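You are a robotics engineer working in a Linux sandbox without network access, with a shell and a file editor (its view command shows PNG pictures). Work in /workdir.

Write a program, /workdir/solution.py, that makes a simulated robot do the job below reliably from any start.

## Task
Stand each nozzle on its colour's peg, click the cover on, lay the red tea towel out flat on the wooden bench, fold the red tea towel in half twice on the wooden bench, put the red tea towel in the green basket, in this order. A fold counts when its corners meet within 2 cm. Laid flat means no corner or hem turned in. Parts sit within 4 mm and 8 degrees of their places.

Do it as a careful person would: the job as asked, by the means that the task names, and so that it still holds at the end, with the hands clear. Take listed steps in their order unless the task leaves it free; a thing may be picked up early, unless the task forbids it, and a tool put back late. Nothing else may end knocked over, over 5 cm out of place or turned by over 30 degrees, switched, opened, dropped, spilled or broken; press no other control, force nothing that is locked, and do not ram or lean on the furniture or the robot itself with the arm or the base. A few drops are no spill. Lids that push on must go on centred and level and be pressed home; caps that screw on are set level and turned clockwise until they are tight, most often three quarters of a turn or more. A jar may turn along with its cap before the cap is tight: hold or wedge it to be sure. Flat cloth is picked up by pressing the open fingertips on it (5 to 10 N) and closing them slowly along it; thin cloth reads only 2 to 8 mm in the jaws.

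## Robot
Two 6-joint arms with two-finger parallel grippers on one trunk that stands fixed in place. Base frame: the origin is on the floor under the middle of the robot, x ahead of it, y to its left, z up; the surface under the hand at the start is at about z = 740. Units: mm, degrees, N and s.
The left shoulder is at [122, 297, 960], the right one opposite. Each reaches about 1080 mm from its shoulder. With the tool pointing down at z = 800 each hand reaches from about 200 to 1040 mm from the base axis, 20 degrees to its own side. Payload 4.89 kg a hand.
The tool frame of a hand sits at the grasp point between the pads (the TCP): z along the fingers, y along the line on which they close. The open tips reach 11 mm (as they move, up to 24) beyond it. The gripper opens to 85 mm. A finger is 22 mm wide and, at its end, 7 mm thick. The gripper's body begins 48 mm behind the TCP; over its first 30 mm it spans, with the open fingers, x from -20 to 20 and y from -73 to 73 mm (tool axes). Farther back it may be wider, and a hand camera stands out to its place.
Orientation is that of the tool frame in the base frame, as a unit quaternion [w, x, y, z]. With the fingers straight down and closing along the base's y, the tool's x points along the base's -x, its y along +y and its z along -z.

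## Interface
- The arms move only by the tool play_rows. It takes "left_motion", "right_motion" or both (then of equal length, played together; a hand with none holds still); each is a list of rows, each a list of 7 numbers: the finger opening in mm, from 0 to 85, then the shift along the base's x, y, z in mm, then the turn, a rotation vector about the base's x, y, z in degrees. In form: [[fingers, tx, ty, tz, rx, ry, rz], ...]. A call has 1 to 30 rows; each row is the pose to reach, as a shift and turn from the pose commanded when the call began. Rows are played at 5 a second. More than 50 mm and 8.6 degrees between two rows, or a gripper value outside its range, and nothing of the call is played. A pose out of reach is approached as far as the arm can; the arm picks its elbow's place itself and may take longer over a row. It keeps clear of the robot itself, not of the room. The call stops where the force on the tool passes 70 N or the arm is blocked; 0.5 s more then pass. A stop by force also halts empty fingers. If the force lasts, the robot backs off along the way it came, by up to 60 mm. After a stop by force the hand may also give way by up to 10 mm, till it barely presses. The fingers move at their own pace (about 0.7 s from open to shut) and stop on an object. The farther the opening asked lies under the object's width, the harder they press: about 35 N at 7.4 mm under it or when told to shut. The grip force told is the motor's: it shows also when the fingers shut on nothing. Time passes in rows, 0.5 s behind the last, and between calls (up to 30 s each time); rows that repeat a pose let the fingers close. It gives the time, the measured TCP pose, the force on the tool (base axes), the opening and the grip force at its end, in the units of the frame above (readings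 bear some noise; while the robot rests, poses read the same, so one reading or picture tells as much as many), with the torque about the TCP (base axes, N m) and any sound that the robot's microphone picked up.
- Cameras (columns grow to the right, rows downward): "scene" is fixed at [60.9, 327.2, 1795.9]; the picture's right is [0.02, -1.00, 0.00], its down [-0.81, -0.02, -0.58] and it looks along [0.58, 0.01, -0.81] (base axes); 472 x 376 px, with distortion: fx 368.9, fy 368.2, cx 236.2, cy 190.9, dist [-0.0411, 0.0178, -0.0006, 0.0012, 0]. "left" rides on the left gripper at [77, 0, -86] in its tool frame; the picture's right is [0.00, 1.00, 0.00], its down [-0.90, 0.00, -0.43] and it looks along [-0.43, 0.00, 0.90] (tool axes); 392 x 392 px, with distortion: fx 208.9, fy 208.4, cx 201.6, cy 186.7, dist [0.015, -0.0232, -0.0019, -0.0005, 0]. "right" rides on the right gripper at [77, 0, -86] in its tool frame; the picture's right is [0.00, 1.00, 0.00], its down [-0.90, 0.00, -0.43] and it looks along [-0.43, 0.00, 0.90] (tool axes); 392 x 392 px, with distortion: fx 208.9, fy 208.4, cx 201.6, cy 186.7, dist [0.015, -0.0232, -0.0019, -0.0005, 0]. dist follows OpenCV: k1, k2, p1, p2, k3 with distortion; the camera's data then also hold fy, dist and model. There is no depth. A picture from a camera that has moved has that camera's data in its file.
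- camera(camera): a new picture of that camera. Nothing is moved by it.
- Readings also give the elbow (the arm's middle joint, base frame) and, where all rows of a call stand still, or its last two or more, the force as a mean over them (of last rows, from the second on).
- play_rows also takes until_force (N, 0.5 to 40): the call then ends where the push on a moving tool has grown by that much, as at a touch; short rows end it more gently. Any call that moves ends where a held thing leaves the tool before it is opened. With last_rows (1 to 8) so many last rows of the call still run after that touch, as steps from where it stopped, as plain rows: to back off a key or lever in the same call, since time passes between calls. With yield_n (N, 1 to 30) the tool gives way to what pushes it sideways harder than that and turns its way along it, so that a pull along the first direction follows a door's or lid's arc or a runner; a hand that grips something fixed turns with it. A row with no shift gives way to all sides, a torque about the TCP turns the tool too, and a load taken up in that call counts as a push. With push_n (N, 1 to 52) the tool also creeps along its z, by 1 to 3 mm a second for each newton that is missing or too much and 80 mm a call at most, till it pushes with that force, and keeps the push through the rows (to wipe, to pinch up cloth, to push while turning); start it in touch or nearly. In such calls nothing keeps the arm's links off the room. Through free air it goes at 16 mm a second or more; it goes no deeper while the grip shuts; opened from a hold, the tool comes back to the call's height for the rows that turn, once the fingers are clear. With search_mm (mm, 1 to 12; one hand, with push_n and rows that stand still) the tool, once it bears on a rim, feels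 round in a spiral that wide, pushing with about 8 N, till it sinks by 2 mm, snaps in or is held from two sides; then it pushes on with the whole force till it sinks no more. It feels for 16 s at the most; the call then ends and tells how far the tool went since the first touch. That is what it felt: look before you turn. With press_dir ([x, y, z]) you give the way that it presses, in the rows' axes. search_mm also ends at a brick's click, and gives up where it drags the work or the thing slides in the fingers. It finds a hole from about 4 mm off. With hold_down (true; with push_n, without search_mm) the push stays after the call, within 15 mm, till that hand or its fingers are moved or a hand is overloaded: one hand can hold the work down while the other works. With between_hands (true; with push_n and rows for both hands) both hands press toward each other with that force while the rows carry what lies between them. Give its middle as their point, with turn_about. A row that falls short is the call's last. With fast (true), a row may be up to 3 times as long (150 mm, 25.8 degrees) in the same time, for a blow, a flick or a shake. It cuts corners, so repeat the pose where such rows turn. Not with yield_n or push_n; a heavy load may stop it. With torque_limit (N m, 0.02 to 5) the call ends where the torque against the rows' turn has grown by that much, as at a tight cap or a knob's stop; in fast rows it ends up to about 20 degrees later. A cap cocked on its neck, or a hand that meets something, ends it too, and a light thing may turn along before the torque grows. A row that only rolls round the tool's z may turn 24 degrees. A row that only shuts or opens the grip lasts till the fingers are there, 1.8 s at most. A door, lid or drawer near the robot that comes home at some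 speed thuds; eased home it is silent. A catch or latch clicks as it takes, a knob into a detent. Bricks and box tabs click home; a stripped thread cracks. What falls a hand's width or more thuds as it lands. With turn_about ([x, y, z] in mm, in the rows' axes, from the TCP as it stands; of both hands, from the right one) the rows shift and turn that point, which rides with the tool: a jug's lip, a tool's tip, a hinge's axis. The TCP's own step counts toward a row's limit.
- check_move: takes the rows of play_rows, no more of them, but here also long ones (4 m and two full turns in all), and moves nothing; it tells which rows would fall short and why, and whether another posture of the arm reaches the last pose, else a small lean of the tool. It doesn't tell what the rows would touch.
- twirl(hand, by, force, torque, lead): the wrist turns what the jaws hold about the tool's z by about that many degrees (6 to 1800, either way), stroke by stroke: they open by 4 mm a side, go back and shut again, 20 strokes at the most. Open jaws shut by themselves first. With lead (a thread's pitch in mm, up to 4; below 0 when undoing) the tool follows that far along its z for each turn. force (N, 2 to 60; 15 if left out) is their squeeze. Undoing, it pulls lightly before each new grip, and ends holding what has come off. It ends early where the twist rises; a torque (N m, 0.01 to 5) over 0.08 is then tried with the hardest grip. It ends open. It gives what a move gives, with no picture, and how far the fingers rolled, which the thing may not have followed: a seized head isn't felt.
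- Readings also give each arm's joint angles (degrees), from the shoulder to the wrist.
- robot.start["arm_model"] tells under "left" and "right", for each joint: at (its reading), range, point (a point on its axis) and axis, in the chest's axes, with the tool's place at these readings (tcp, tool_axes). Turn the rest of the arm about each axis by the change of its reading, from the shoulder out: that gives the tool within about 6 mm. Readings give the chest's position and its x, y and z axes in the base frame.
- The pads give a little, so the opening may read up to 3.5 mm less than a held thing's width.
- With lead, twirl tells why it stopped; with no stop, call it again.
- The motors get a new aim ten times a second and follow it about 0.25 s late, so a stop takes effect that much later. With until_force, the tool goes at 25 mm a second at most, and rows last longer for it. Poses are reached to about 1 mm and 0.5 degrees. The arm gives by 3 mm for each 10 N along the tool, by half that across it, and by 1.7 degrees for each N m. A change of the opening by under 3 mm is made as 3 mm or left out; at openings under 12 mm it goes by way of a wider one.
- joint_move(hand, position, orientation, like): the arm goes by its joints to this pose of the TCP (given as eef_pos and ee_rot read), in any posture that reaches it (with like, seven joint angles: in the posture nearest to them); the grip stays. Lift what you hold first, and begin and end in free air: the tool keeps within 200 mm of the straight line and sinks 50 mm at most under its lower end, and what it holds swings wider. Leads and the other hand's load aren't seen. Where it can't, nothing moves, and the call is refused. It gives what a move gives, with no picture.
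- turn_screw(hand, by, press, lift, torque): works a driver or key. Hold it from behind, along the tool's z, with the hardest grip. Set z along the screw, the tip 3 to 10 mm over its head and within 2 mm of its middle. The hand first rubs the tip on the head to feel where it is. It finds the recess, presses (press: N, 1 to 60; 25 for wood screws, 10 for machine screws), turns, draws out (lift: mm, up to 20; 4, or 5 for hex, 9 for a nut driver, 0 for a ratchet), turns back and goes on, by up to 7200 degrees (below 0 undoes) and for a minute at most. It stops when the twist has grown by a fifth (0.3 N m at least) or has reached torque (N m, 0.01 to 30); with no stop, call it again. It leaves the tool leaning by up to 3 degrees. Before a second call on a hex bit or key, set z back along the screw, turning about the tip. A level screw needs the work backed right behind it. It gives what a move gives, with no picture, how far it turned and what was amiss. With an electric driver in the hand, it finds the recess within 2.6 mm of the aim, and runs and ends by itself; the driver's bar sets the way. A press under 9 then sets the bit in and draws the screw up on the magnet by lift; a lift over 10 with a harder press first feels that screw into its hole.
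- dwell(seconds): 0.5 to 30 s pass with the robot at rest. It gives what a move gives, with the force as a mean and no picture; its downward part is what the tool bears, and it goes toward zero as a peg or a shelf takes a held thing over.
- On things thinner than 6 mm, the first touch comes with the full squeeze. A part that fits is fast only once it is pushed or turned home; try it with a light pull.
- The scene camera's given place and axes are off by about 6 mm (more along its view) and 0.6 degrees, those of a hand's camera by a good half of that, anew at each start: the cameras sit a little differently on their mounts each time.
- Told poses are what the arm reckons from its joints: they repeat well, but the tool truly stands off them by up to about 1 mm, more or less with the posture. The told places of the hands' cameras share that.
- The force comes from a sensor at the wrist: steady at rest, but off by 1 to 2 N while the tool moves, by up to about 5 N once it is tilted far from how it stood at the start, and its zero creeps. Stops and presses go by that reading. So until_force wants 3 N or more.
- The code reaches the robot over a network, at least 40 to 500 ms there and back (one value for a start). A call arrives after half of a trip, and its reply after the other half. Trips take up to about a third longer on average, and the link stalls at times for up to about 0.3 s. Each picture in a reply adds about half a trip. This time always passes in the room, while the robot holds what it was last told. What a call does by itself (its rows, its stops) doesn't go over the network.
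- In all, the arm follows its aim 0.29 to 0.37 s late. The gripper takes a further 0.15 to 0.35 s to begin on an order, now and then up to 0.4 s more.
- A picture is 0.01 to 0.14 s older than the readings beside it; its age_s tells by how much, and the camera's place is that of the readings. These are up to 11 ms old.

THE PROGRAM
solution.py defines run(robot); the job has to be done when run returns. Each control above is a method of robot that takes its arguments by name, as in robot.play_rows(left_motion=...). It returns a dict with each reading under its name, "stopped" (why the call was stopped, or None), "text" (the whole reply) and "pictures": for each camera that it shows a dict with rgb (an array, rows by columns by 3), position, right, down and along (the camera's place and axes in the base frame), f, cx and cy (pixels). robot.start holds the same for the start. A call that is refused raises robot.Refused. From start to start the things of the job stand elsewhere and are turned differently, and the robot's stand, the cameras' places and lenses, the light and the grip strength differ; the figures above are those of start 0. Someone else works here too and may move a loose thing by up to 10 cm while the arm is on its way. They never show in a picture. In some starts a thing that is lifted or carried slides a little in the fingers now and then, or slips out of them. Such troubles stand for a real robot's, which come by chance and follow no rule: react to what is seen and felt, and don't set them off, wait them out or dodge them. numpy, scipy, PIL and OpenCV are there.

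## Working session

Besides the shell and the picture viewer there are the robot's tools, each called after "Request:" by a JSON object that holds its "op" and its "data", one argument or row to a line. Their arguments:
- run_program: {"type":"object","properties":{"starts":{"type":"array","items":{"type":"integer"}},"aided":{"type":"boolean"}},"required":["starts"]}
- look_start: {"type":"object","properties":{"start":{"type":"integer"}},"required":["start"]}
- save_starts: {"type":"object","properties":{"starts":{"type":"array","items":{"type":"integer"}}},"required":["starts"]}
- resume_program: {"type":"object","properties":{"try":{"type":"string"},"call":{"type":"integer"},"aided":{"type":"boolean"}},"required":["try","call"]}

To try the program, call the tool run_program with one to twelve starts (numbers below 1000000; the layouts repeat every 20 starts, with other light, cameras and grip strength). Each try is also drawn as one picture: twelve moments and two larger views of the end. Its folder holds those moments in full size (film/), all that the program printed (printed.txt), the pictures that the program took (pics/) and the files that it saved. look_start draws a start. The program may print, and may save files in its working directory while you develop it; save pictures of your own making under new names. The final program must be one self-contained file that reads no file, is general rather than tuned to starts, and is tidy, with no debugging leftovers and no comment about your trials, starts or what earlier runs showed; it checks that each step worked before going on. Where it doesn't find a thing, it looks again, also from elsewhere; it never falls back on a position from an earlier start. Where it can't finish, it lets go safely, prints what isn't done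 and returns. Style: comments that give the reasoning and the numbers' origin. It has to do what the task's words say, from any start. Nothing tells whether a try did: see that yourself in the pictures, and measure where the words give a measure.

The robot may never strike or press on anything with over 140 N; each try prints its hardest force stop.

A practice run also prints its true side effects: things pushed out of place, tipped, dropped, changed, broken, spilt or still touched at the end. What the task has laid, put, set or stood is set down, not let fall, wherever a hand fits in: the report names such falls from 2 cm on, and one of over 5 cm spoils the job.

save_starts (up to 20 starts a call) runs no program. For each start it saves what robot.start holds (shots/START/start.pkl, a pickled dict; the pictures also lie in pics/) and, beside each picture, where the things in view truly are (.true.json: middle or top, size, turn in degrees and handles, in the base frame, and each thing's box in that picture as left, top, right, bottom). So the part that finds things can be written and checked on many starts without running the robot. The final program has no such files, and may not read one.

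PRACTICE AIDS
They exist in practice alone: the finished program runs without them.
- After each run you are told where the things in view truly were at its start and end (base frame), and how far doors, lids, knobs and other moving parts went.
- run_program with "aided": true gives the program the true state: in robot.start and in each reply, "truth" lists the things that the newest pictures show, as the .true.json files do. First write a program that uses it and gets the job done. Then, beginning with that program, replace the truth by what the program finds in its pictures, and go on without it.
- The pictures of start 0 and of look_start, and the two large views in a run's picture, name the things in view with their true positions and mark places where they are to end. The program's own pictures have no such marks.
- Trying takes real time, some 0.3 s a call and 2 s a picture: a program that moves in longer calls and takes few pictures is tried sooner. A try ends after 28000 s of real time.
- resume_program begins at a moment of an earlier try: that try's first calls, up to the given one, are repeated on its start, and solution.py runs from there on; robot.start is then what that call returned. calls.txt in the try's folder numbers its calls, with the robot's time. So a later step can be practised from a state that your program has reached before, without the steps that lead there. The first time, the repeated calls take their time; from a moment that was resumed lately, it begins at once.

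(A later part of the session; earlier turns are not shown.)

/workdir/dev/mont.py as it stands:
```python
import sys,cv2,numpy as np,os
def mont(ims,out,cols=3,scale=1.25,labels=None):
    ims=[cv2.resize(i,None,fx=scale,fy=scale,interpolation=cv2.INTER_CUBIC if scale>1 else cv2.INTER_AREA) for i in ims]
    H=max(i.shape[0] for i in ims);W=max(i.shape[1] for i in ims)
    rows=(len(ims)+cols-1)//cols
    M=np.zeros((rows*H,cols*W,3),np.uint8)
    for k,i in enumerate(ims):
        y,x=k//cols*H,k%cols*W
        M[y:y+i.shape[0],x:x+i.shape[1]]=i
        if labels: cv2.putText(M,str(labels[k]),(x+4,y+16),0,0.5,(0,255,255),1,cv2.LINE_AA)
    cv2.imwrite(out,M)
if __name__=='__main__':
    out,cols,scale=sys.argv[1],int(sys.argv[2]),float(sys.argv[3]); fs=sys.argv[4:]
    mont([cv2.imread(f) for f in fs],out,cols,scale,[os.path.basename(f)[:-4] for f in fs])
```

```bash
cd /workdir; cat src/p3_towel.py
```

```text
# ----------------------------------------------------------------------------------------- handling the towel

OVERHANG = 19.0       # a hem this far over the bench's edge only sags; from 28 mm on it hangs down
PINCH_GAP = 40.0
TIP_ROOM = 2.0        # kept between the fingertips and the edge
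LEVEL = 15.0          # pitch of a hand that takes a hem from the front
CLOTH_GAP = 0.8       # empty jaws read 0, one layer from 1.2 mm
DOUBLE_GAP = 2.0      # a hem reads about 1.6 mm, and two on each other 2.4
TRAY_ROOM = 30.0      # kept free between towel and tray, since the first fold pushes the towel that far


class Bench:
    """The arm at work on the free stretch of bench between the tray and the basket.  Places are in the zone's axes."""

    def __init__(self, arm, case):
        self.arm = arm
        self.zone = self.find_edge(case.centre)
        self.case = self.zone.to_local(case.centre)
        self.basket_shift = 0.0       # how far the hand has slid the basket along the edge

    # Looking

    def find_edge(self, case):
        """Find the towel, and from it the bench's edge and the tray's side.  Returns axes with their origin there."""
        arm = self.arm
        for place in sorted(search_places(arm), key=lambda xy: -distance(xy, arm.axis)):
            try:
                towel = Towel(self.plan_from(Zone.seen_from(place, arm.outward(place))))
                centre = towel.zone.to_base(towel.centre)
                # The edge lies somewhere between the robot and the towel.
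                zones = [Zone.seen_from(centre - back * unit(centre - arm.axis), arm.outward(centre)) for back in (170, 260)]
                plans = [Plan(self.plan_from(zone).view, zones[0]) for zone in zones]
                point, inward = front_edge(plans, centre, case, arm.axis)
                zone = Zone(point, inward)
                zone = Zone(zone.to_base([zone.to_local(case)[0] + 235, 0]), inward)
                plan = self.plan_from(zone)
                zone = Zone(*refine_edge(plan, zone.origin, inward))
                return Zone(zone.origin, zone.inward, tray_side(plan, plan.zone.to_local(case)))
            except Failed:
                continue
        raise Failed("the towel and the bench's edge were not found")

    def plan_from(self, zone):
        view = self.arm.look_down_on(zone.to_base(zone.LOOKOUT), OVERVIEW, zone.along, gap=85, height=OVERVIEW)
        return Plan(view, zone)

    def towel(self):
        view = self.arm.look_down_on(self.zone.to_base(Zone.LOOKOUT), OVERVIEW, self.zone.along, 85, CLEAR + 60)
        return Towel(Plan(view, self.zone))

    def basket(self):
        """The basket lies beyond the arm's reach with the fingers down, so the camera is tipped toward it."""
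        for stand in ([50, 210], [90, 130], [20, 290]):
            self.arm.travel(at(self.zone.to_base(stand), OVERVIEW), downward(self.zone.along, 22), CLEAR + 60, gap=85)
            try:
                return Basket(self.arm.look(), self.zone)
            except Failed:
                continue
        raise Failed("the basket was not found")

    def make_room(self):
        """Slide the basket aside if the flat towel needs the room, and centre the axes on the towel's place."""
        basket = self.basket()
        middle = self.zone.tray + TRAY_ROOM + WIDTH / 2
        for _ in range(3):
            push = middle + WIDTH / 2 + 12 - basket.near
            trace("room", self.zone.tray, basket.near, push)
            if push < 5:
                break
            basket = self.shift_basket(basket, push)
        self.zone = Zone(self.zone.to_base([middle, 0]), self.zone.inward, self.zone.tray - middle)
        self.case -= [middle, 0]

    def shift_basket(self, basket, by):
        """Slide the empty basket along the edge with the fingertips pressed on its floor.  Returns it as it then stands."""
        spot = basket.centre - 55 * basket.crosswise - 30 * basket.lengthwise
        self.slide(spot, spot + [by, 0], basket.crosswise, force=10, height=14)
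        moved = self.basket()
        self.basket_shift += moved.centre[0] - basket.centre[0]
        return moved

    def push_basket(self, basket, by):
        """Push the basket away from outside, with both open fingers against its near wall."""
        wall = basket.centre - BASKET_SIZE[0] / 2 * basket.crosswise
        axes = downward(*self.upright([wall + [by, 0]], basket.crosswise))
        self.arm.travel(*self.touching(wall - [25, 0], 15, axes, 85), CLEAR + 20, 85)
        self.arm.move(self.touching(wall + [by - 5, 0], 15, axes, 85), step=5, until_force=15)
        self.arm.go((self.arm.commanded - 60 * axes[:, 2], None), rest=0)
        self.basket_shift += self.basket().centre[0] - basket.centre[0]

    # Working from above

    def upright(self, spots, facing):
        """Heading and lean for a hand that faces this way of the zone (or the opposite) and reaches all the spots."""
        arm, places = self.arm, self.zone.to_base(spots)
        farthest = places[np.argmax(distance(places, arm.axis))]
        yaw, outward = arm.easy_yaw(farthest, heading(facing @ self.zone.axes)), arm.outward(farthest)
        # The arm reaches 900 mm with the fingers down, and some 100 mm more with them leaning outward.
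        lean = np.interp(distance(farthest, arm.axis), [880, 925, 970, 1010], [0, 12, 24, 35])
        if lean:
            # Both tips touch only if the hand leans along its own heading, which must then be near the arm's.
            off = np.clip(yaw - outward, lean - 60, 60 - lean)
            return outward + off, min(lean / np.cos(np.radians(off)), 38)
        # The camera hangs barely higher than the cover's knob.
        cameras = places - CAMERA_AHEAD * direction(yaw)
        if distance(self.zone.to_local(cameras), self.case).min() < 60:
            yaw = outward + np.clip(wrap(yaw + 180 - outward), -150, 150)
        return yaw, 0.0

    def touching(self, spot, height, axes, gap=0.0):
        """The pose in which the lowest edge of the fingertips (22 mm wide) is this high over the spot."""
        tips = at(self.zone.to_base(spot), BENCH + height + 11 * abs(axes[2, 0]))
        return tips - tip_reach(gap) * axes[:, 2], axes

    def press(self, rows, force):
        """Play rows while pressing down.  What the sensor reads in free air, most of all with a leaning hand, is added."""
        self.arm.play(rows, push_n=float(force + np.clip(self.arm.force[2], 0, 5)), press_dir=[0, 0, -1])

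    def slide(self, spot, goal, facing, turn=0.0, gap=85.0, force=5, height=7):
        """Press the fingertips on a spot and slide it to the goal; the cloth holds to them and slips on the wood.

        `turn` counts from the zone's first axis toward its second.
        """
        arm, spot, goal = self.arm, np.asarray(spot, float), np.asarray(goal, float)
        yaw, lean = self.upright([spot, goal], facing)
        arm.travel(*self.touching(spot, height, downward(yaw, lean), gap), CLEAR + 20, gap)
        count = int(np.clip(max(distance(spot, goal) / 10, abs(turn) / 7) + 1, 2, 23))
        # The push takes a second to build up, and all rows must go into one call.
        shares = [0] * 6 + list(np.linspace(0, 1, count + 1))
        rows = [(gap, *self.touching(spot + (goal - spot) * share, height, downward(yaw - turn * share, lean), gap))
                for share in shares]
        self.press(rows, force)
        trace("slide", spot, goal, turn, lean, arm.reply["stopped"], arm.force, arm.position - rows[-1][1])
        arm.go((arm.commanded + 45 * UP, None), rest=0)

    def spot_toward(self, towel, way, gap, facing):
        """The spot farthest along `way` at which both fingertips land on the towel, clear of the edge, case and basket."""
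        spots = self.zone.points(towel.plan.cloth)[::3]
        tips = spots[:, None] + np.outer([-1, 1], left_of(facing)) * (gap / 2 + 4)
        good = (towel.inside(tips).min(axis=1) > 6) & (towel.inside(spots) > 11) & (tips[..., 1].min(axis=1) > 12)
        good &= (distance(spots, self.case) > 115) & (distance(self.zone.to_base(spots), self.arm.axis) < 1010)
        # The basket's rim stands out 25 mm farther than it seems to at the cloth's height.
        good &= ~self.zone.pick(grown(towel.plan.green, 43), tips, order=0).any(axis=1)
        if not good.any():
            raise Failed("the towel lies out of reach")
        return spots[good][np.argmax(spots[good] @ way)]

    def pull(self, spot, goal, facing, lift=15):
        """Pinch the cloth up at a spot and draw it low over the bench to the goal.  Returns whether it came along."""
        arm = self.arm
        axes = downward(*self.upright([spot], facing))
        arm.travel(*self.touching(spot, 8, axes, PINCH_GAP), CLEAR + 20, PINCH_GAP)
        gaps = [PINCH_GAP] * 4 + list(np.arange(PINCH_GAP - 7, 4, -7)) + [0] * 3
        self.press([(gap, arm.commanded, axes) for gap in gaps], 7)
        arm.go(self.touching(spot, lift, axes), rest=0)
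        held = arm.gap > CLOTH_GAP
        if held:
            axes = downward(*self.upright([goal], direction(self.zone.along - (heading(axes[:, 1]) - 90))))
            held = arm.go(self.touching(goal, lift, axes), self.touching(goal, 5, axes), step=25, rest=0)
        trace("pull", spot, goal, held, arm.gap)
        here, axes = arm.commanded, arm.axes
        arm.play([(PINCH_GAP - 8, here + rise * UP, axes) for rise in (0, 0, 0, 0, 15, 40, 80)])
        return held

    def draw_side(self, start, goal):
        """Slide the side that runs anticlockwise from one corner to the next onto a new place, leading the rest."""
        def spot(ends):
            return ends.mean(axis=0) + 45 * left_of(unit(ends[1] - ends[0]))
        turn = wrap(heading(goal[1] - goal[0]) - heading(start[1] - start[0]))
        self.slide(spot(start), spot(goal), left_of(unit(start[1] - start[0])), np.clip(turn, -30, 30))

    def draw_in(self, towel, middle):
        """Bring a towel wholly onto the bench, led by its rear hem, since cloth cannot be pushed far."""
        for _ in range(3):
            if towel.corners[:2, 1].min() > 0:
                break
            half = distance(*towel.corners[2:]) / 2
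            rear = towel.corners[2:, 1].mean() - towel.corners[:2, 1].min() + 22
            self.draw_side(towel.corners[2:], np.array([[middle + half, rear], [middle - half, rear]]))
            towel = self.towel()
        return towel

    # Working from the front

    def tips(self, spot, height, pitch, yaw=0.0, skew=0.0, roll=0.0):
        """The pose with the shut fingertips this high over a spot, pointing inward and `pitch` degrees down."""
        axes = sideways(self.zone.inward + yaw, pitch, skew, roll)
        return at(self.zone.to_base(spot), BENCH + height) - tip_reach(0) * axes[:, 2], axes

    def steep(self, spot, height, yaw):
        """The same with the fingers as near upright as the arm's reach allows."""
        poses = [self.tips(spot, height, pitch, yaw) for pitch in range(90, 59, -3)]
        return next((pose for pose in poses if self.arm.reaches(*pose)), poses[-1])

    def way_to_front(self, along, roll=0.0):
        """From above to a level hand in front of the bench; the wrist rolls on the way."""
        return [self.tips((along, -60), 200, 90), self.tips((along, -60), 140, 55, roll=roll / 2),
                self.tips((along, -70), 60, LEVEL, roll=roll)]

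    def easy_skew(self, along, skew):
        """The skew nearest to the wanted one at which the wrist keeps 15 mm to spare from the robot's body."""
        for skew in np.arange(skew, -20, -4):
            if self.arm.can_go(*self.way_to_front(along), *[self.tips((along - 15, b), 0, LEVEL, 0, skew) for b in (-60, 10)]):
                break
        return skew

    def take_hem(self, along, skew=0.0, roll=0.0, scoop=False):
        """Take the overhanging hem by its faces, with the fingertips just off the edge.

        Returns where the tips are.  If they shut on nothing the hand goes back up and None is returned.
        """
        arm, spot = self.arm, np.array([along, -TIP_ROOM - 11 * abs(np.sin(np.radians(skew)))])
        arm.go(*self.way_to_front(along, roll), gap=60, rest=0)
        arm.go(*[self.tips(spot - [0, back], 0, LEVEL, 0, skew, roll) for back in (65, 0)], step=20)
        if scoop:
            # The lower finger first lifts the droop out of the hem, or its corner would snap downward in the grip.
            rows = [(45, 0), (40, 0), (40, 0)] + [(40, rise) for rise in (6, 12, 18, 24, 24)]
            rows += [(gap, 8 + max(gap / 2 - 4, 0)) for gap in (34, 28, 22, 16, 10, 0, 0, 0)]
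        else:
            rows = [(gap, 0) for gap in (45, 30, 20, 10, 0, 0, 0)]
        arm.play([(gap, *self.tips(spot, height, LEVEL, 0, skew, roll)) for gap, height in rows])
        trace("hem", along, arm.gap, arm.force)
        if arm.gap > (DOUBLE_GAP if scoop else CLOTH_GAP):
            return spot
        self.let_go(40, roll)
        return None

    def let_go(self, gap=14.0, roll=0.0):
        """Open a little, draw the fingers straight back off the hem and return to the upright hand."""
        arm = self.arm
        arm.grip(gap)
        back = arm.commanded - 50 * unit(arm.axes[:, 2] * [1, 1, 0]) + 3 * UP
        arm.go((back, None), step=15, rest=0)
        arm.go(*self.way_to_front(self.zone.to_local(back)[0], roll)[::-1], rest=0)


# ----------------------------------------------------------------------------------------------- laying it flat

FLAT = [0, LENGTH / 2 + 12] + CORNERS * [WIDTH / 2, LENGTH / 2]      # where the corners are to lie


def worst_corner(towel):
    """How far a corner lies from that of the whole rectangle."""
    whole = towel.centre + CORNERS * [WIDTH / 2, LENGTH / 2] @ np.array([towel.crosswise, towel.lengthwise])
    return distance(towel.corners, whole).max()


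def missing(towel):
    """By how much the shortest hem falls short.  Even a narrow hem that is rolled under takes 10 mm off its neighbour."""
    return (np.tile([WIDTH, LENGTH], 2) - distance(towel.corners, np.roll(towel.corners, -1, axis=0))).max()


def is_flat(towel):
    trace("flat?", towel.share * 100, worst_corner(towel), missing(towel))
    return towel.share > 0.975 and worst_corner(towel) < 15 and missing(towel) < 7 and towel.corners[:, 1].min() > -3


def spread(bench, towel):
    """Pull each corner outward.  The front ones go over the edge, where what is tucked under falls open.

    A heap mostly unfolds when it is pulled.  An open towel follows, and would slip off if half of it hung down.
    """
    overhangs, keep = ((25, 65), 150) if towel.share < 0.4 else ((70, 70), 245)
    for index, signs in enumerate(CORNERS):
        goal = FLAT[index] - 19 * signs - [0, overhangs[index] + 31 if index < 2 else 32]
        way = unit(signs)
        if index < 2:
            # A pinch can miss, so it is tried with the fingers closing along the diagonal and along each hem.
            for facing in (way, np.array([0.0, 1.0]), np.array([1.0, 0.0])):
                spot = bench.spot_toward(towel, way, PINCH_GAP, facing)
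                held = bench.pull(spot, [goal[0], max(goal[1], spot[1] + keep - towel.corners[2:, 1].mean())], facing)
                towel = bench.towel()
                if held:
                    break
        elif distance(*towel.corners[2:]) < WIDTH - 10:
            bench.slide(bench.spot_toward(towel, way, 0, way), goal, direction(60), gap=0)
            towel = bench.towel()
    return towel


def smooth(bench, towel):
    """Draw out the side that lags most behind its place.  Sliding frees the wrinkles that friction holds."""
    sides = [[index, (index + 1) % 4] for index in range(4)]
    lags = [(towel.corners[side] - FLAT[side]).mean(axis=0) @ left_of(unit(FLAT[side[1]] - FLAT[side[0]]))
            for side in sides]
    side = sides[np.argmax(lags)]
    trace("lags", np.array(lags))
    bench.draw_side(towel.corners[side], FLAT[side] - 6 * left_of(unit(FLAT[side[1]] - FLAT[side[0]])))
    return bench.towel()


def lay_flat(bench):
    """Pull the corners out and smooth the towel, until the whole rectangle shows."""
    towel = bench.towel()
    for attempt in range(5):
        if attempt or towel.share < 0.65:
            towel = spread(bench, towel)
        shares = [0, 0]
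        for _ in range(8):
            if is_flat(towel):
                return towel
            # Sliding does not bring out a corner that is turned in; another round over the edge does.
            stuck = worst_corner(towel) > 24 and towel.share < shares[-2] + 0.02
            if towel.outline[:, 1].min() > 0 and (towel.share < 0.65 or stuck):
                break
            shares.append(towel.share)
            towel = smooth(bench, towel)
    raise Failed("the towel could not be laid flat")
```

```bash
cd /workdir; cat dev/hook.py; cat dev/tab3.py; python3 dev/tab3.py 116; ls runs/116_start91 runs/116_start91/film | head -80
```

```text
np.set_printoptions(precision=1, suppress=True, linewidth=200)
import os, sys, pickle
_ARM = []; _N = [0]; _T = {}; _B = {}
def trace(*a):
    def f(x):
        return ('%.2f' % x) if isinstance(x, float) else x
    print('[%.0f]' % (_ARM[0].reply['clock'] if _ARM else 0), *map(f, a), file=open('trace.txt', 'a'))
def start_no():
    return int(os.getcwd().split('start')[-1])
_init = Arm.__init__
def _init2(self, robot, hand):
    _init(self, robot, hand)
    if hand == 'left': _ARM[:] = [self]
Arm.__init__ = _init2
def _look2(self):
    rep = self.robot.camera(camera=self.hand)
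    _T.clear(); _T.update({t['name']: t for t in rep.get('truth') or []}); _B.update(_T)
    return View(rep['pictures'][self.hand], self.mount)
Arm.look = _look2
def _dump(view, z, o, tag):
    cv2.imwrite('v%02d.jpg' % _N[0], o)
    pickle.dump(dict(picture=view.picture, mount=_ARM[0].mount, zone=(z.origin, z.inward, z.tray), truth=dict(_T), tag=tag), open('v%02d.pkl' % _N[0], 'wb'))
    _N[0] += 1
_tinit = Towel.__init__
def _tinit2(t, plan, **k):
    _tinit(t, plan, **k); z = plan.zone; tag = sys._getframe(2).f_code.co_name[:9]
    o = plan.rgb[:, :, ::-1].copy(); o[plan.cloth & (t.depth < 1.5)] = (0, 255, 0)
    px = lambda q: (int(q[1] - z.FIRST[1]), int(q[0] - z.FIRST[0]))
    txt = '%s %.2f' % (tag, t.share); w = _T.get('red tea towel')
    if w:
        c = z.to_local(w['own_corners'])
        for i, q in enumerate(c):
            cv2.circle(o, px(q), 4, (255, 0, 0), -1); cv2.putText(o, str(i), px(q + [-6, 4]), 0, 0.9, (255, 0, 0), 2)
        txt += ' T%.2f z%d' % (w['lies_open'], w['top_z'] - 740)
        trace('TOWEL', _N[0], tag, c.round().astype(int).tolist(), [int(q[2] - 740) for q in w['own_corners']], w['lies_open'], int(w['top_z'] - 740), 'seen %.3f %.0f %.0f' % (t.share, t.length, t.width), t.corners.round().astype(int).tolist())
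    else:
        trace('TOWEL', _N[0], tag, 'seen %.3f %.0f %.0f' % (t.share, t.length, t.width), t.corners.round().astype(int).tolist())
    o = o[80:620, 20:660].copy(); cv2.putText(o, txt, (28, 525), 0, 1.1, (0, 255, 255), 2)
    _dump(plan.view, z, o, tag)
Towel.__init__ = _tinit2
_binit = Basket.__init__
def _binit2(b, view, z):
    pickle.dump(dict(picture=view.picture, mount=_ARM[0].mount, zone=(z.origin, z.inward, z.tray), truth=dict(_T)), open('b%03d.pkl' % _ARM[0].reply['clock'], 'wb'))
    _binit(b, view, z); w = _T.get('towel basket'); be = _B.get('wooden bench')
    trace('BASKET', b.centre, w and b.centre - z.to_local(w['top']), w and wrap(heading(b.lengthwise @ z.axes) - w['yaw'] - 90, 180), 'zone', be and (z.origin - be['top'][:2]) @ direction(np.array([45., -45.])).T, wrap(z.inward), z.tray)
Basket.__init__ = _binit2
def snap(tag, rgb=None):
    "a hand picture into the v series"
    v = _ARM[0].look(); o = cv2.resize(v.rgb[30:361, :, ::-1], (640, 540), interpolation=cv2.INTER_CUBIC)
    cv2.putText(o, tag, (28, 525), 0, 1.1, (0, 255, 255), 2); cv2.imwrite('v%02d.jpg' % _N[0], o)
    pickle.dump(dict(picture=v.picture, mount=_ARM[0].mount, truth=dict(_T), tag=tag), open('v%02d.pkl' % _N[0], 'wb')); _N[0] += 1
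    return v
def scene_shot(zone, tag, local=(0, 200)):
    rep = _ARM[0].robot.camera(camera='scene'); p = rep['pictures']['scene']; T = {t['name']: t for t in rep.get('truth') or []}
    w = T.get('red tea towel')
    if w: trace('SCENE', tag, np.c_[zone.to_local(w['own_corners']), np.array(w['own_corners'])[:, 2] - 740].round().astype(int).tolist())
    v = View(p, np.zeros(6)); u, w = v.pixels(at(zone.to_base(local), 780)).astype(int)
    o = cv2.resize(p['rgb'][max(w - 72, 0):w + 72, max(u - 85, 0):u + 85, ::-1], (640, 540), interpolation=cv2.INTER_CUBIC)
    cv2.putText(o, tag, (28, 525), 0, 1.1, (0, 255, 255), 2)
    cv2.imwrite('v%02d.jpg' % _N[0], o); _N[0] += 1
P = {}
def spread_now(z, tag, origin=0):
    w = _T.get('red tea towel')
    if not w: return
    c = np.array(w['own_corners'])
    trace('SPREAD', tag, '%.0f %.0f' % (distance(c[:, None, :2], c[:, :2]).max(), distance(c[:, None], c).max()), np.c_[z.to_local(c) - origin, c[:, 2] - 740].round().astype(int).tolist(), w['lies_open'], int(w['top_z'] - 740))
_move = Arm.move
def _move2(self, *w, **k):
    st = _move(self, *w, **k); goal = np.asarray(w[-1][0], float)
    if not k.get('until_force') and not k.get('push_n') and k.get('rest', 1) and (st or distance(self.position, goal) > 8):
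        trace('SHORT', sys._getframe(2).f_code.co_name, st, self.position - goal, self.reply[self.hand + '_joint angles'], self.reply['text'][-200:].replace('\n', ' '))
    return st
Arm.move = _move2
def rel(bench, tag):
    "true corners from the fingertips, in the zone's axes"
    arm = bench.arm; T = {t['name']: t for c in ('left',) for t in arm.robot.camera(camera=c).get('truth') or []}
    w = T.get('red tea towel'); tip = arm.position + 24 * arm.axes[:, 2]
    if w:
        c = np.array(w['own_corners']) - tip; trace('REL', tag, np.c_[c[:, :2] @ bench.zone.axes.T, c[:, 2]].round().astype(int).tolist())


def guarded(f):
    def g(robot):
        try: f(robot)
        except Exception:
            import traceback; trace('CRASH', traceback.format_exc()[-500:].replace('\n', ' | '))
    return g

def true_off(xy, name):
    return name in _T and np.array(_T[name]['centre'][:2]) - xy
def true_now(xy, *names):
    _ARM[0].look(); trace('TRUE', *[true_off(xy, n) for n in names])

def spread_later(bench, tag, origin):
    bench.basket(); spread_now(bench.zone, tag, origin)
import sys,glob,re,ast,numpy as np
np.set_printoptions(precision=0,suppress=True,sign=' ')
def corners(l): return np.array(ast.literal_eval(re.search(r'\[\[.*?\]\]',l).group(0)),float)
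def vecs(l): return [np.array(m.split(),float) for m in re.findall(r'\[([^\]]*)\]',l)[1:]]
f=lambda v:'('+','.join('%.0f'%x for x in v)+')'
for r in sys.argv[1:]:
  for d in sorted(glob.glob(f'runs/{r}_start*'),key=lambda d:int(d.split('start')[-1])):
    L=open(d+'/trace.txt').read().split('\n'); out=[]; seen=False
    for i,l in enumerate(L):
        if 'REL far' in l: c=corners(l); out.append('far'+f(c[3,:2])); seen=True
        elif ' turned ' in l: mir,est=vecs(l)[:2]; out.append('mir'+f(mir[1:]))
        elif 'SPREAD held' in l: c=corners(l); out.append('c2'+f(c[2,1:])+' err'+f(est-c[2,:2])+' d'+f(c[3]-c[2]))
        elif 'TOWEL' in l and 'doubled_h' in l and '[[' in l.split('seen')[0]: c=corners(l); z=ast.literal_eval(re.search(r'\]\] (\[.*?\])',l).group(1)); out.append('>'+f([*(c[3]-c[2]),z[3]-z[2]]))
        elif ' cone ' in l: out.append('h%.0f'%vecs(l)[2][1])
        elif '] apart' in l: v=vecs(l); out.append('M%.0f'%(v[1][1]-v[0][1]))
        elif 'REL held' in l and seen: c=corners(l); out.append('grip'+f([c[2,1]])+f(c[3]-c[2])+L[i-1].split()[3]); 
        elif 'REL drawn' in l: c=corners(l); out.append('e'+f((c[1]-c[0])[:2])); seen=False
        elif 'free end' in l: out.append('w%.0f'%float(l.split()[-2]))
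        elif '] pack' in l: out.append('p'+f(map(float,l.split()[-2:])))
        elif 'SPREAD folded' in l or 'SPREAD END' in l: out.append('/'.join(l.split()[3:5]))
    print(d[5:].replace('_start','/').ljust(6),*out)
116/89 far(16,-15) mir(18) c2(-11,-3) err(15,-3) d(1,2,23) >(6,2,17) h-23 grip(-7)(0,6,14)2.40 e(-9,6) w144 p(223,152) 14/14 14/14 14/14
116/90 far(12,-10) mir(16) c2(-6,4) err(4,-2) d(-6,7,14) >(1,7,19) h-20 grip(-5)(-1,9,13)2.20 e(0,4) w137 p(223,152) 12/12 9/11 9/11
116/91 far(13,-8) mir(17) c2(-7,-3) err(6,-11) d(-4,0,21) >(2,-2,17) h-25 grip(-6)(-9,5,26)3.20 e(82,-9) w138 p(227,148) 108/108 139/139 141/141
116/92 far(15,-14) mir(17) c2(-10,-2) err(1,-1) d(-12,6,23) >(-3,7,20) h-22 grip(-7)(-6,9,15)2.40 e(1,6) w138 p(222,151) 12/14 14/14 14/14
116/93 far(13,-11) mir(15) c2(-10,-1) err(7,-2) d(-2,5,19) >(3,4,20) h-22 grip(-4)(0,5,18)2.40 e(-2,6) w140 p(223,152) 11/14 8/13 8/13
116/94 far(12,-14) mir(17) c2(-8,-1) err(5,-2) d(-4,3,22) >(3,2,21) h-22 grip(-5)(0,6,11)2.30 e(-1,2) w139 p(224,152) 14/14 10/13 9/14
116/95 far(13,-13) mir(17) c2(-9,-2) err(2,-2) d(-8,5,21) >(-3,3,22) h-21 grip(-5)(-7,9,15)2.30 e(-2,6) w139 p(224,152) 11/15 9/11 10/12
116/96 far(15,-14) mir(17) c2(-9,-3) err(4,-5) d(-7,2,24) >(-3,0,18) h-22 grip(-7)(-18,6,25)2.40 e(-3,7) w140 p(221,149) 18/26 27/27 28/28
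116/97 far(11,-14) mir(18) c2(-12,-2) err(4,-1) d(-5,6,22) >(3,5,22) h-26 grip(-9)(1,8,13)2.40 e(-4,3) w144 p(225,152) 7/18 15/21 15/21
116/98 far(13,-10) mir(14) c2(-12,-3) err(10,-4) d(0,3,21) >(7,1,21) h-28 >(6,2,19) h-23 grip(-1)(3,5,10)2.40 e(-2,2) w141 p(223,152) 9/13 7/11 6/10
116/99 far(14,-12) mir(18) c2(-7,4) err(2,-1) d(-10,7,15) >(-8,8,13) h-19 grip(-6)(-9,9,5)2.30 e(0,5) w136 p(222,150) 15/15 15/16 15/15
116/101 far(11,-15) mir(18) c2(-6,1) err(4,-3) d(-2,1,19) >(1,3,15) h-22 grip(-6)(0,4,11)2.50 e(0,3) w141 p(220,152) 6/15 8/12 9/12
runs/116_start91:
b207.pkl
b217.pkl
b440.pkl
b451.pkl
b484.pkl
b501.pkl
b514.pkl
calls.txt
film
film.png
pics
printed.txt
solution.py
trace.txt
v00.jpg
v00.pkl
v01.jpg
v01.pkl
v02.jpg
v02.pkl
v03.jpg
v03.pkl
v04.jpg
v04.pkl
v05.jpg
v05.pkl
v06.jpg
v06.pkl
v07.jpg
v07.pkl
v08.jpg
v08.pkl
v09.jpg
v09.pkl
v10.jpg
v10.pkl
v11.jpg
v11.pkl
v12.jpg
v12.pkl
v13.jpg
v13.pkl
v14.jpg
v14.pkl
v15.jpg
v15.pkl
v16.jpg
v16.pkl
v17.jpg
v17.pkl
v18.jpg
v18.pkl
v19.jpg
v19.pkl

runs/116_start91/film:
00_0s.png
01_27s.png
02_55s.png
03_78s.png
04_102s.png
05_128s.png
06_168s.png
07_214s.png
08_273s.png
09_346s.png
10_432s.png
11_516s.png
```

```bash
cd /workdir; for s in 91 96 97 92; do echo "== $s"; grep -n -A40 -m1 "front" runs/116_start$s/trace.txt | cut -c1-230; done
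```

```text
== 91
56:[302] front [-141.1   11.   149.4   17.1]
57-[309] slide [  0.4 401. ] [ 14.1 407. ] -3.22 24.48 None [-4.8 -0.5  6.5] [-0.4  0.8 -5.3]
58-[314] TOWEL 7 far_corne [[156, 453], [-129, 458], [-147, 27], [147, 22]] [1, 1, 1, 1] 0.98 9 seen 0.997 439 295 [[-148, 25], [144, 19], [155, 450], [-129, 454]]
59-[314] front [-146.8   22.4  146.8   18. ]
60-[320] slide [ 12.  407.1] [ 16.8 413.1] -1.14 26.08 None [-4.3  0.   7. ] [-1.   0.3 -4.9]
61-[325] TOWEL 8 far_corne [[163, 456], [-124, 465], [-148, 33], [145, 24]] [1, 1, 1, 1] 0.99 9 seen 0.996 440 292 [[-148, 32], [141, 20], [161, 452], [-125, 461]]
62-[325] front [-146.9   29.   143.4   20.1]
63-[332] slide [-0.4 69.5] [-0.4 30.5] 0.00 0.00 None [ 0.4 -1.   6. ] [ 1.7 -0.  -5.3]
64-[337] TOWEL 9 far_corne [[161, 420], [-125, 427], [-147, -4], [146, -10]] [1, 1, 1, -9] 0.99 7 seen 0.997 440 296 [[-148, -6], [140, -16], [161, 415], [-124, 423]]
65-[337] front [-147.    -9.2  144.9  -16.9]
66-[346] slide [138.7 392.9] [123.7 272.9] 0.00 38 None [-2.1 -0.7  6.3] [-0.  -0.6 -5. ]
67-[350] TOWEL 10 turn_corn [[167, 288], [-90, 421], [-147, -4], [146, -10]] [1, 1, 1, -9] 0.86 35 seen 0.039 92 69 [[142, -19], [145, 50], [57, 30], [57, -18]]
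68-[350] far [143. -19.] [144.9 -16.9]
69-[368] hem 134.00 2.00 [-4.  -0.2  3.7]
70-[368] REL far [[33, 290, 0], [-224, 424, 0], [-281, -2, 0], [13, -8, 2]]
71-[374] TOWEL 11 turn_corn [[166, 278], [-91, 414], [-181, -9], [-150, 5]] [1, 1, -3, 40] 0.66 43 seen 0.041 88 77 [[-105, -26], [-109, 50], [-170, 50], [-179, -16]]
72-[374] hover [-179.  -17.] [-40.  -15.8]
73-[377] TOWEL 12 turn_corn [[143, 247], [-90, 411], [-191, -8], [-190, -4]] [1, 1, -3, 38] 0.61 41 seen 0.023 79 61 [[-194, -15], [-134, -27], [-142, 48], [-180, 48]]
74-[379] turned 8 [ 6.  16.7] [-190.  -18.] True 2.00
75-[379] SPREAD held 432 432 [[138, 241, 1], [-90, 410, 1], [-196, -7, -3], [-200, -7, 18]] 0.61 33
76-[391] TOWEL 14 doubled_h [[138, 241], [-90, 410], [-196, -7], [-194, -9]] [1, 1, -2, 15] 0.61 31 seen 0.597 437 269 [[-199, -13], [-51, -16], [138, 251], [-92, 407]]
77-[391] cone [-98.8 405.6] [13.5 55.7] [-152.1  -25. ] -0.24
78-[403] hem -147.45 3.20 [-7.3  0.4  2.7]
79-[403] REL held [[286, 246, -7], [59, 416, -7], [-35, -6, -16], [-44, -1, 10]]
80-[403] hem skew 10.64 10.64 20.92
81-[409] REL hang [[-58, -19, -426], [-43, -13, -433], [56, -6, -21], [-36, 20, 7]]
82-[422] REL drawn [[-79, -417, -11], [3, -426, -2], [52, -15, 10], [-43, 13, 2]]
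83-[425] TOWEL 15 fold_once [[-130, 4], [-48, -4], [-19, 201], [-110, 244]] [1, 10, 162, 182] 0.30 185 seen 0.283 281 151 [[-129, 3], [14, -16], [25, 224], [-110, 255]]
84-[425] free end [-130.    0.] [ 5.4 57. ] 137.81 -4.39
85-[430] goal [-82.9   0.1]
86-[430] REL down [[-48, 3, -16], [38, -5, -10], [61, 6, -13], [-44, -3, -4]]
87-[439] TOWEL 16 fold_twic [[-130, 4], [-44, -5], [-22, 7], [-122, -3]] [1, 5, 4, 8] 0.26 21 seen 0.248 227 148 [[-131, -4], [11, -19], [33, 196], [-114, 208]]
88-[439] pack 227.43 148.40
89-[439] SPREAD folded 108 108 [[-130, 4, 1], [-44, -5, 5], [-22, 7, 4], [-122, -3, 8]] 0.26 21
90-[441] BASKET [320.  217.2] [-0.5 -0.9] 0.67 zone [  -9.7 -399.4] -44.53 -176.00
91-[441] fetch 66.32 -56.32
92-[448] slide [257.6 211.3] [196.3 211.3] 0.00 38 None [-1.6  3.3 11.2] [ 0.2  0.7 -8.9]
93-[451] BASKET [257.7 217. ] [-2.  -0.6] -0.20 zone [  -9.7 -399.4] -44.53 -176.00
94-[451] fetch 4.04 0
95-[453] TOWEL 17 open_end_ [[-130, 4], [-44, -5], [-22, 7], [-122, -3]] [1, 5, 4, 8] 0.26 21 seen 0.248 226 149 [[-130, -4], [12, -19], [33, 196], [-114, 208]]
96-[453] open end [-102.1  -11.3] [ 5.4 57. ] 213.58
== 96
56:[331] front [-142.6   11.   144.8   18.1]
57-[339] slide [  0.1 401.5] [ 14.5 407.6] -3.42 13.81 None [-0.8 -0.2  5.1] [-0.2 -0.4 -8.1]
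58-[344] TOWEL 7 far_corne [[157, 450], [-126, 460], [-148, 27], [143, 18]] [2, 1, 8, 1] 0.98 9 seen 0.991 439 293 [[-150, 27], [139, 18], [154, 451], [-129, 455]]
59-[344] front [-148.5   23.5  141.6   19.1]
60-[352] slide [ 11.5 408.1] [ 16.2 414.1] -1.14 15.81 None [-1.7  0.5  5. ] [-0.6  0.4 -8.5]
61-[357] TOWEL 8 far_corne [[162, 453], [-122, 465], [-149, 34], [140, 19]] [2, 1, 8, 1] 0.99 9 seen 0.993 440 292 [[-151, 34], [137, 19], [159, 453], [-125, 462]]
62-[357] front [-150.3   30.1  139.3   21.4]
63-[365] slide [-4.1 70.7] [-4.1 30.3] 0.00 0.00 None [ 1.1 -1.1  4.7] [ 1.3 -0.  -7.1]
64-[370] TOWEL 9 far_corne [[160, 417], [-122, 427], [-150, -5], [140, -15]] [2, 1, 7, -10] 0.99 9 seen 0.993 440 296 [[-152, -5], [133, -17], [157, 416], [-125, 423]]
65-[370] front [-149.8   -9.   138.7  -15.8]
66-[380] slide [135.  393.9] [120.  273.9] 0.00 34.35 None [ 0.5 -1.1  4.6] [ 0.4 -0.4 -8.1]
67-[384] TOWEL 10 turn_corn [[161, 292], [-87, 419], [-150, -5], [140, -15]] [1, 1, 7, -10] 0.85 35 seen 0.043 92 72 [[135, -22], [138, 50], [51, 28], [51, -20]]
68-[384] far [136. -22.] [138.7 -15.8]
69-[404] hem 127.00 2.10 [-2.1  0.4  1.8]
70-[404] REL far [[34, 294, 1], [-214, 420, 1], [-277, -4, 7], [15, -14, 5]]
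71-[413] TOWEL 11 turn_corn [[162, 270], [-89, 414], [-172, -10], [-154, 3]] [1, 1, -5, 46] 0.64 48 seen 0.037 80 75 [[-97, -25], [-101, 50], [-164, 50], [-173, -14]]
72-[413] hover [-171.  -14.] [-29.2 -13. ]
73-[415] TOWEL 12 turn_corn [[143, 251], [-89, 412], [-187, -9], [-182, -4]] [1, 1, -5, 43] 0.61 45 seen 0.027 75 69 [[-191, -12], [-125, -28], [-140, 47], [-178, 50]]
74-[418] turned 8 [ 6.  16.9] [-187.  -14.] True 2.10
75-[418] SPREAD held 433 433 [[133, 240, 1], [-89, 412, 1], [-191, -9, -3], [-198, -7, 21]] 0.60 35
76-[432] TOWEL 14 doubled_h [[133, 240], [-89, 412], [-191, -9], [-194, -9]] [1, 1, -3, 15] 0.59 32 seen 0.586 438 262 [[-200, -13], [-53, -22], [131, 253], [-94, 408]]
77-[432] cone [-100.5  408.2] [12.6 55.9] [-151.5  -22.2] -4.91
78-[445] hem -147.71 2.40 [-2.2  0.2  2. ]
79-[445] REL held [[280, 244, -7], [58, 415, -7], [-26, -7, -14], [-44, -1, 11]]
80-[445] hem skew 9.73 9.73 18.33
81-[452] REL hang [[-60, 10, -426], [-28, 13, -420], [-27, -24, 2], [-30, 23, 7]]
82-[465] REL drawn [[-74, -414, -12], [-77, -407, -10], [-31, -19, 4], [-43, 14, 6]]
83-[469] TOWEL 15 fold_once [[-125, 9], [-128, 17], [-105, 202], [-109, 245]] [1, 3, 175, 184] 0.30 187 seen 0.235 258 145 [[-128, 12], [11, -4], [24, 195], [-110, 262]]
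84-[469] free end [-133.2    0. ] [ 5.5 57. ] 140.12 13.67
85-[474] goal [-83.5  15.3]
86-[474] REL down [[-42, -6, -16], [-45, 1, -15], [-32, 9, -13], [-45, -3, 8]]
87-[484] TOWEL 16 fold_twic [[-125, 10], [-128, 17], [-115, 26], [-128, 16]] [1, 2, 4, 25] 0.25 25 seen 0.246 221 149 [[-130, 5], [12, -1], [34, 206], [-114, 216]]
88-[484] pack 220.84 149.47
89-[484] SPREAD folded 18 26 [[-125, 10, 1], [-128, 17, 2], [-115, 26, 4], [-128, 16, 25]] 0.25 25
90-[487] BASKET [310.2 202.2] [-3.9  0.5] 0.27 zone [  -4.9 -398.4] -45.27 -176.00
91-[487] fetch 44.32 -34.32
92-[494] slide [249.  189.1] [209.6 189.1] 0.00 29.90 None [1.6 1.4 9.8] [  1.2   1.2 -12.5]
93-[498] BASKET [272.1 204.8] [-3.1  0.7] -0.12 zone [  -4.9 -398.4] -45.27 -176.00
94-[498] fetch 6.24 0
95-[500] TOWEL 17 open_end_ [[-125, 10], [-128, 17], [-115, 26], [-128, 16]] [1, 2, 4, 25] 0.25 25 seen 0.248 222 149 [[-131, 4], [13, -2], [33, 207], [-114, 216]]
96-[500] open end [-102.5   -0.8] [ 5.  57.1] 213.22
== 97
56:[283] front [-140.6   12.   148.2   16.1]
57-[290] slide [  0.6 401. ] [ 12.5 407. ] -2.80 0.00 None [-3.5 -0.9  7.4] [-1.2 -0.3 -5.7]
58-[295] TOWEL 7 far_corne [[155, 451], [-132, 458], [-147, 22], [145, 18]] [1, 1, 1, 1] 0.99 8 seen 0.998 438 294 [[-147, 25], [144, 17], [154, 449], [-132, 455]]
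59-[295] front [-145.2   23.3  145.7   17. ]
60-[302] slide [ 1.3 65.2] [ 1.3 29.1] 0.00 0.00 None [ 0.5 -2.2  4.7] [ 0.5 -0.2 -5.9]
61-[306] TOWEL 8 far_corne [[156, 419], [-131, 423], [-148, -11], [144, -13]] [1, 1, 0, -9] 0.99 6 seen 0.997 438 296 [[-148, -9], [138, -16], [154, 416], [-131, 420]]
62-[306] front [-145.9  -11.7  143.5  -16. ]
63-[313] slide [ 10.5 373.1] [ 15.2 379.1] -1.13 0.00 None [-2.  -1.   4.6] [-0.2  0.8 -5.8]
64-[318] TOWEL 9 far_corne [[161, 420], [-127, 430], [-147, -5], [142, -13]] [1, 1, 1, -3] 0.99 8 seen 1.003 441 293 [[-147, -4], [142, -17], [160, 419], [-127, 427]]
65-[318] front [-145.7   -4.4  142.4  -12.8]
66-[324] slide [-0.3 36.4] [-0.3 30.2] 0.00 0.00 None [ 0.5 -3.1  5.6] [ 0.7 -0.7 -5.8]
67-[329] TOWEL 10 far_corne [[161, 415], [-125, 425], [-149, -9], [144, -13]] [1, 1, 0, -10] 0.99 7 seen 0.996 439 296 [[-148, -8], [138, -17], [159, 414], [-125, 422]]
68-[329] front [-146.9   -9.5  144.2  -17.9]
69-[338] slide [136.9 391.8] [121.9 271.8] 0.00 16.90 None [-0.3 -2.3  5.9] [ 0.9 -0.6 -6. ]
70-[342] TOWEL 11 turn_corn [[164, 290], [-91, 418], [-148, -10], [143, -14]] [5, 1, 0, -10] 0.86 32 seen 0.038 92 72 [[57, 24], [59, -23], [141, -21], [144, 50]]
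71-[342] far [142. -22.] [144.2 -17.9]
72-[364] hem 133.00 1.90 [-1.2 -1.7  1.8]
73-[364] REL far [[30, 292, 5], [-225, 420, 1], [-281, -8, 0], [11, -14, 4]]
74-[371] TOWEL 12 turn_corn [[168, 275], [-90, 414], [-158, -12], [-146, 3]] [1, 1, -1, 45] 0.64 47 seen 0.029 68 67 [[-158, -10], [-92, -18], [-99, 44], [-151, 49]]
75-[371] hover [-156.  -12.] [-17.1 -10.5]
76-[373] TOWEL 13 turn_corn [[159, 260], [-89, 414], [-161, -12], [-163, -1]] [1, 1, -2, 42] 0.62 45 seen 0.020 69 55 [[-160, -11], [-107, -19], [-115, 47], [-153, 49]]
77-[375] turned 8 [ 6.  18.4] [-157.5  -13. ] True 1.90
78-[375] SPREAD held 433 433 [[159, 260, 1], [-89, 414, 1], [-161, -12, -2], [-166, -6, 20]] 0.62 34
79-[386] TOWEL 15 doubled_h [[158, 260], [-90, 414], [-161, -15], [-158, -10]] [1, 1, -3, 19] 0.62 34 seen 0.622 427 287 [[-163, -13], [-25, -39], [157, 263], [-88, 413]]
80-[386] cone [-107.6  407.9] [ 8.3 56.7] [-115.1  -26.5] 5.19
81-[397] hem -112.70 2.40 [-1.  -1.6  2. ]
82-[397] REL held [[271, 263, -7], [23, 416, -7], [-49, -9, 0], [-48, -1, 13]]
83-[397] hem skew 5.29 5.29 23.50
84-[404] REL hang [[-29, 27, -429], [-48, 26, -422], [-46, -9, 12], [-30, 24, 2]]
85-[415] REL drawn [[-74, -419, -11], [-78, -416, -11], [-46, 8, 12], [-47, 15, -2]]
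86-[419] TOWEL 16 fold_once [[-125, -3], [-128, 1], [-122, 225], [-106, 248]] [1, 1, 188, 180] 0.30 190 seen 0.300 293 156 [[-129, 0], [21, -17], [38, 215], [-113, 254]]
87-[419] free end [-131.3    0. ] [ 3.8 57.2] 143.58 -1.81
88-[423] goal [-81.    6.4]
89-[423] REL down [[-45, -11, -16], [-48, -8, -16], [-48, -9, 0], [-47, 0, 9]]
90-[432] TOWEL 17 fold_twic [[-125, -4], [-129, 0], [-128, -4], [-127, 3]] [1, 2, 5, 17] 0.26 28 seen 0.256 225 152 [[-129, -5], [16, -15], [33, 198], [-118, 210]]
91-[432] pack 225.23 151.98
92-[432] SPREAD folded 7 18 [[-125, -4, 1], [-129, 0, 2], [-128, -4, 5], [-127, 3, 17]] 0.26 28
93-[434] BASKET [309.5 182.5] [-1.1 -0.4] -0.09 zone [  -2.7 -398. ] -44.64 -176.00
94-[434] fetch 0.00 0
95-[435] TOWEL 18 open_end_ [[-125, -4], [-129, 0], [-128, -4], [-127, 3]] [1, 2, 5, 17] 0.26 28 seen 0.256 226 153 [[-130, -4], [17, -14], [32, 198], [-118, 210]]
96-[443] slide [-26.   94.6] [54.  94.6] 4.22 0.00 None [-3.1 -3.2  6. ] [-0.5 -0.6 -3.5]
== 92
59:[289] front [-144.1   -0.   148.8   15.4]
60-[296] slide [ -1.8 394.7] [ 19.7 400.6] -5.12 0.00 None [-1.8 -1.3  6.5] [-0.8 -1.2 -6. ]
61-[300] TOWEL 8 far_corne [[162, 444], [-124, 451], [-150, 18], [144, 16]] [1, 1, 1, 1] 0.98 7 seen 0.986 441 293 [[-150, 20], [142, 15], [160, 442], [-125, 448]]
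62-[300] front [-149.3   15.9  144.1   10.2]
63-[307] slide [-1.7 58.1] [-1.7 28.8] 0.00 0.00 None [ 1.4 -1.4  4.9] [ 0.5  0.3 -5.7]
64-[312] TOWEL 9 far_corne [[157, 421], [-128, 421], [-150, -10], [144, -12]] [1, 1, 0, 0] 0.99 7 seen 0.996 443 295 [[-150, -8], [144, -15], [155, 419], [-129, 419]]
65-[312] front [-149.1  -12.5  144.   -12.9]
66-[319] slide [ 12.7 374.2] [ 20.7 380.2] -1.93 0.00 None [-1.5  0.2  3.5] [-0.8  0.2 -5.8]
67-[324] TOWEL 10 far_corne [[165, 423], [-123, 428], [-151, -2], [141, -10]] [1, 1, 2, 1] 0.98 6 seen 0.995 443 294 [[-151, -1], [142, -13], [164, 420], [-123, 426]]
68-[324] front [-149.7   -5.8  140.5  -11. ]
69-[331] slide [-3.8 36.6] [-3.8 28.6] 0.00 0.00 None [ 1.8 -1.5  5.4] [ 0.3 -0.2 -5.7]
70-[336] TOWEL 11 far_corne [[164, 417], [-122, 422], [-152, -8], [141, -14]] [1, 1, 1, -7] 0.98 7 seen 0.992 443 294 [[-152, -7], [138, -17], [162, 415], [-123, 420]]
71-[336] front [-151.3  -11.8  141.6  -17. ]
72-[344] slide [140.1 392.5] [125.1 272.5] 0.00 17.58 None [ 1.9 -0.9  5.7] [ 1.1 -0.7 -5.6]
73-[349] TOWEL 12 turn_corn [[169, 286], [-88, 419], [-152, -10], [141, -14]] [1, 1, 1, -7] 0.87 32 seen 0.040 88 71 [[135, -21], [138, 50], [54, 28], [54, -20]]
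74-[349] far [135. -21.] [141.6 -17. ]
75-[363] hem 126.00 1.60 [ 1.3  1.6 -0.2]
76-[363] REL far [[43, 288, 0], [-214, 421, 0], [-278, -7, 0], [15, -14, 3]]
77-[369] TOWEL 13 turn_corn [[162, 272], [-88, 416], [-168, -10], [-156, 0]] [1, 1, -1, 46] 0.64 47 seen 0.029 72 69 [[-99, -21], [-104, 45], [-159, 51], [-166, -11]]
78-[369] hover [-166.  -10.] [-22.7  -6.2]
79-[371] TOWEL 14 turn_corn [[151, 256], [-86, 415], [-170, -10], [-178, 0]] [1, 1, -2, 43] 0.61 44 seen 0.018 67 57 [[-172, -10], [-116, -19], [-127, 45], [-163, 50]]
80-[373] turned 8 [ 6.  17.4] [-169.  -11.] True 1.60
81-[373] SPREAD held 433 433 [[151, 255, 1], [-86, 415, 1], [-170, -10, -2], [-182, -4, 21]] 0.61 32
82-[385] TOWEL 16 doubled_h [[151, 255], [-87, 415], [-172, -12], [-175, -5]] [1, 1, -3, 17] 0.61 31 seen 0.612 434 271 [[-178, -10], [-37, -38], [149, 265], [-88, 412]]
83-[385] cone [-99.2 410.8] [10.8 56.3] [-129.2  -22.3] 2.12
84-[397] hem -126.17 2.40 [0.8 1.1 0. ]
85-[397] REL held [[277, 258, -8], [40, 418, -8], [-45, -7, -7], [-51, 2, 8]]
86-[397] hem skew 7.85 7.85 18.78
87-[403] REL hang [[-46, 36, -430], [-42, 32, -421], [-44, -7, 11], [-39, 23, 1]]
88-[415] REL drawn [[-81, -417, -11], [-80, -411, -9], [-43, 8, 11], [-47, 16, -6]]
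89-[419] TOWEL 17 fold_once [[-133, 1], [-132, 7], [-119, 224], [-115, 246]] [1, 3, 187, 178] 0.30 188 seen 0.310 274 221 [[-132, 3], [12, -13], [97, 147], [-115, 258]]
90-[419] free end [-133.6    0. ] [ 4.3 57.1] 137.71 0.31
91-[424] goal [-86.3   3.5]
92-[424] REL down [[-46, -3, -16], [-46, 3, -14], [-45, -7, -1], [-51, 1, 6]]
93-[433] TOWEL 18 fold_twic [[-133, 1], [-133, 7], [-131, -5], [-137, 2]] [1, 3, 2, 12] 0.26 26 seen 0.250 222 151 [[-137, -3], [12, -12], [29, 197], [-118, 209]]
94-[433] pack 222.31 151.29
95-[433] SPREAD folded 12 14 [[-133, 1, 1], [-133, 7, 3], [-131, -5, 2], [-137, 2, 12]] 0.26 26
96-[435] BASKET [320.1 230.7] [-1.2  1.1] -0.16 zone [  -2.1 -397.6] -45.05 -176.00
97-[435] fetch 0.00 0
98-[436] TOWEL 19 open_end_ [[-133, 1], [-133, 7], [-131, -5], [-137, 2]] [1, 3, 2, 12] 0.26 26 seen 0.250 223 151 [[-137, -3], [11, -12], [29, 197], [-118, 209]]
99-[444] slide [-29.9  93.7] [50.1 93.7] 5.04 0.00 None [-1.3 -1.5  5.2] [ 0.2 -0.7 -3.2]
```

```bash
cd /workdir; python3 dev/mont.py /tmp/m.jpg 3 0.8 runs/116_start91/v13.jpg runs/116_start91/v14.jpg runs/116_start91/v15.jpg runs/116_start96/v13.jpg runs/116_start96/v14.jpg runs/116_start96/v15.jpg runs/116_start92/v15.jpg runs/116_start92/v16.jpg runs/116_start92/v17.jpg; ls runs/116_start91/pics | tail -40; grep -n "" runs/116_start91/calls.txt | awk -F: '{print $2,$3}' | sed -n '215,275p' | cut -c1-120
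```

```text
224_left.json
224_left.png
226_left.json
226_left.png
228_left.json
228_left.png
230_left.json
230_left.png
238_left.json
238_left.png
243_left.json
243_left.png
246_left.json
246_left.png
249_left.json
249_left.png
251_left.json
251_left.png
253_left.json
253_left.png
259_left.json
259_left.png
261_left.json
261_left.png
266_left.json
266_left.png
268_left.json
268_left.png
275_left.json
275_left.png
280_left.json
280_left.png
284_left.json
284_left.png
287_left.json
287_left.png
291_left.json
291_left.png
297_left.json
297_left.png
215 431.5 s play_rows 
216 433.1 s play_rows 
217 436.5 s play_rows 
218 439.0 s play_rows 
219 439.1 s camera 
220 440.9 s play_rows 
221 441.0 s camera 
222 444.1 s play_rows 
223 447.7 s play_rows 
224 448.6 s play_rows 
225 451.4 s play_rows 
226 451.4 s camera 
227 453.2 s play_rows 
228 453.3 s camera 
229 453.5 s check_move 
230 457.5 s play_rows 
231 460.0 s play_rows 
232 461.0 s play_rows 
233 464.9 s play_rows 
234 465.0 s camera 
235 465.3 s check_move 
236 469.9 s play_rows 
237 472.8 s play_rows 
238 476.1 s play_rows 
239 476.2 s camera 
240 478.1 s play_rows 
241 484.5 s play_rows 
242 484.6 s camera 
243 488.7 s play_rows 
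244 494.6 s play_rows 
245 494.7 s camera 
246 496.3 s play_rows 
247 499.3 s play_rows 
248 501.8 s play_rows 
249 501.9 s camera 
250 505.7 s play_rows 
251 508.8 s play_rows 
252 510.6 s play_rows 
253 514.3 s play_rows 
254 514.4 s camera 
255 515.8 s play_rows 
```

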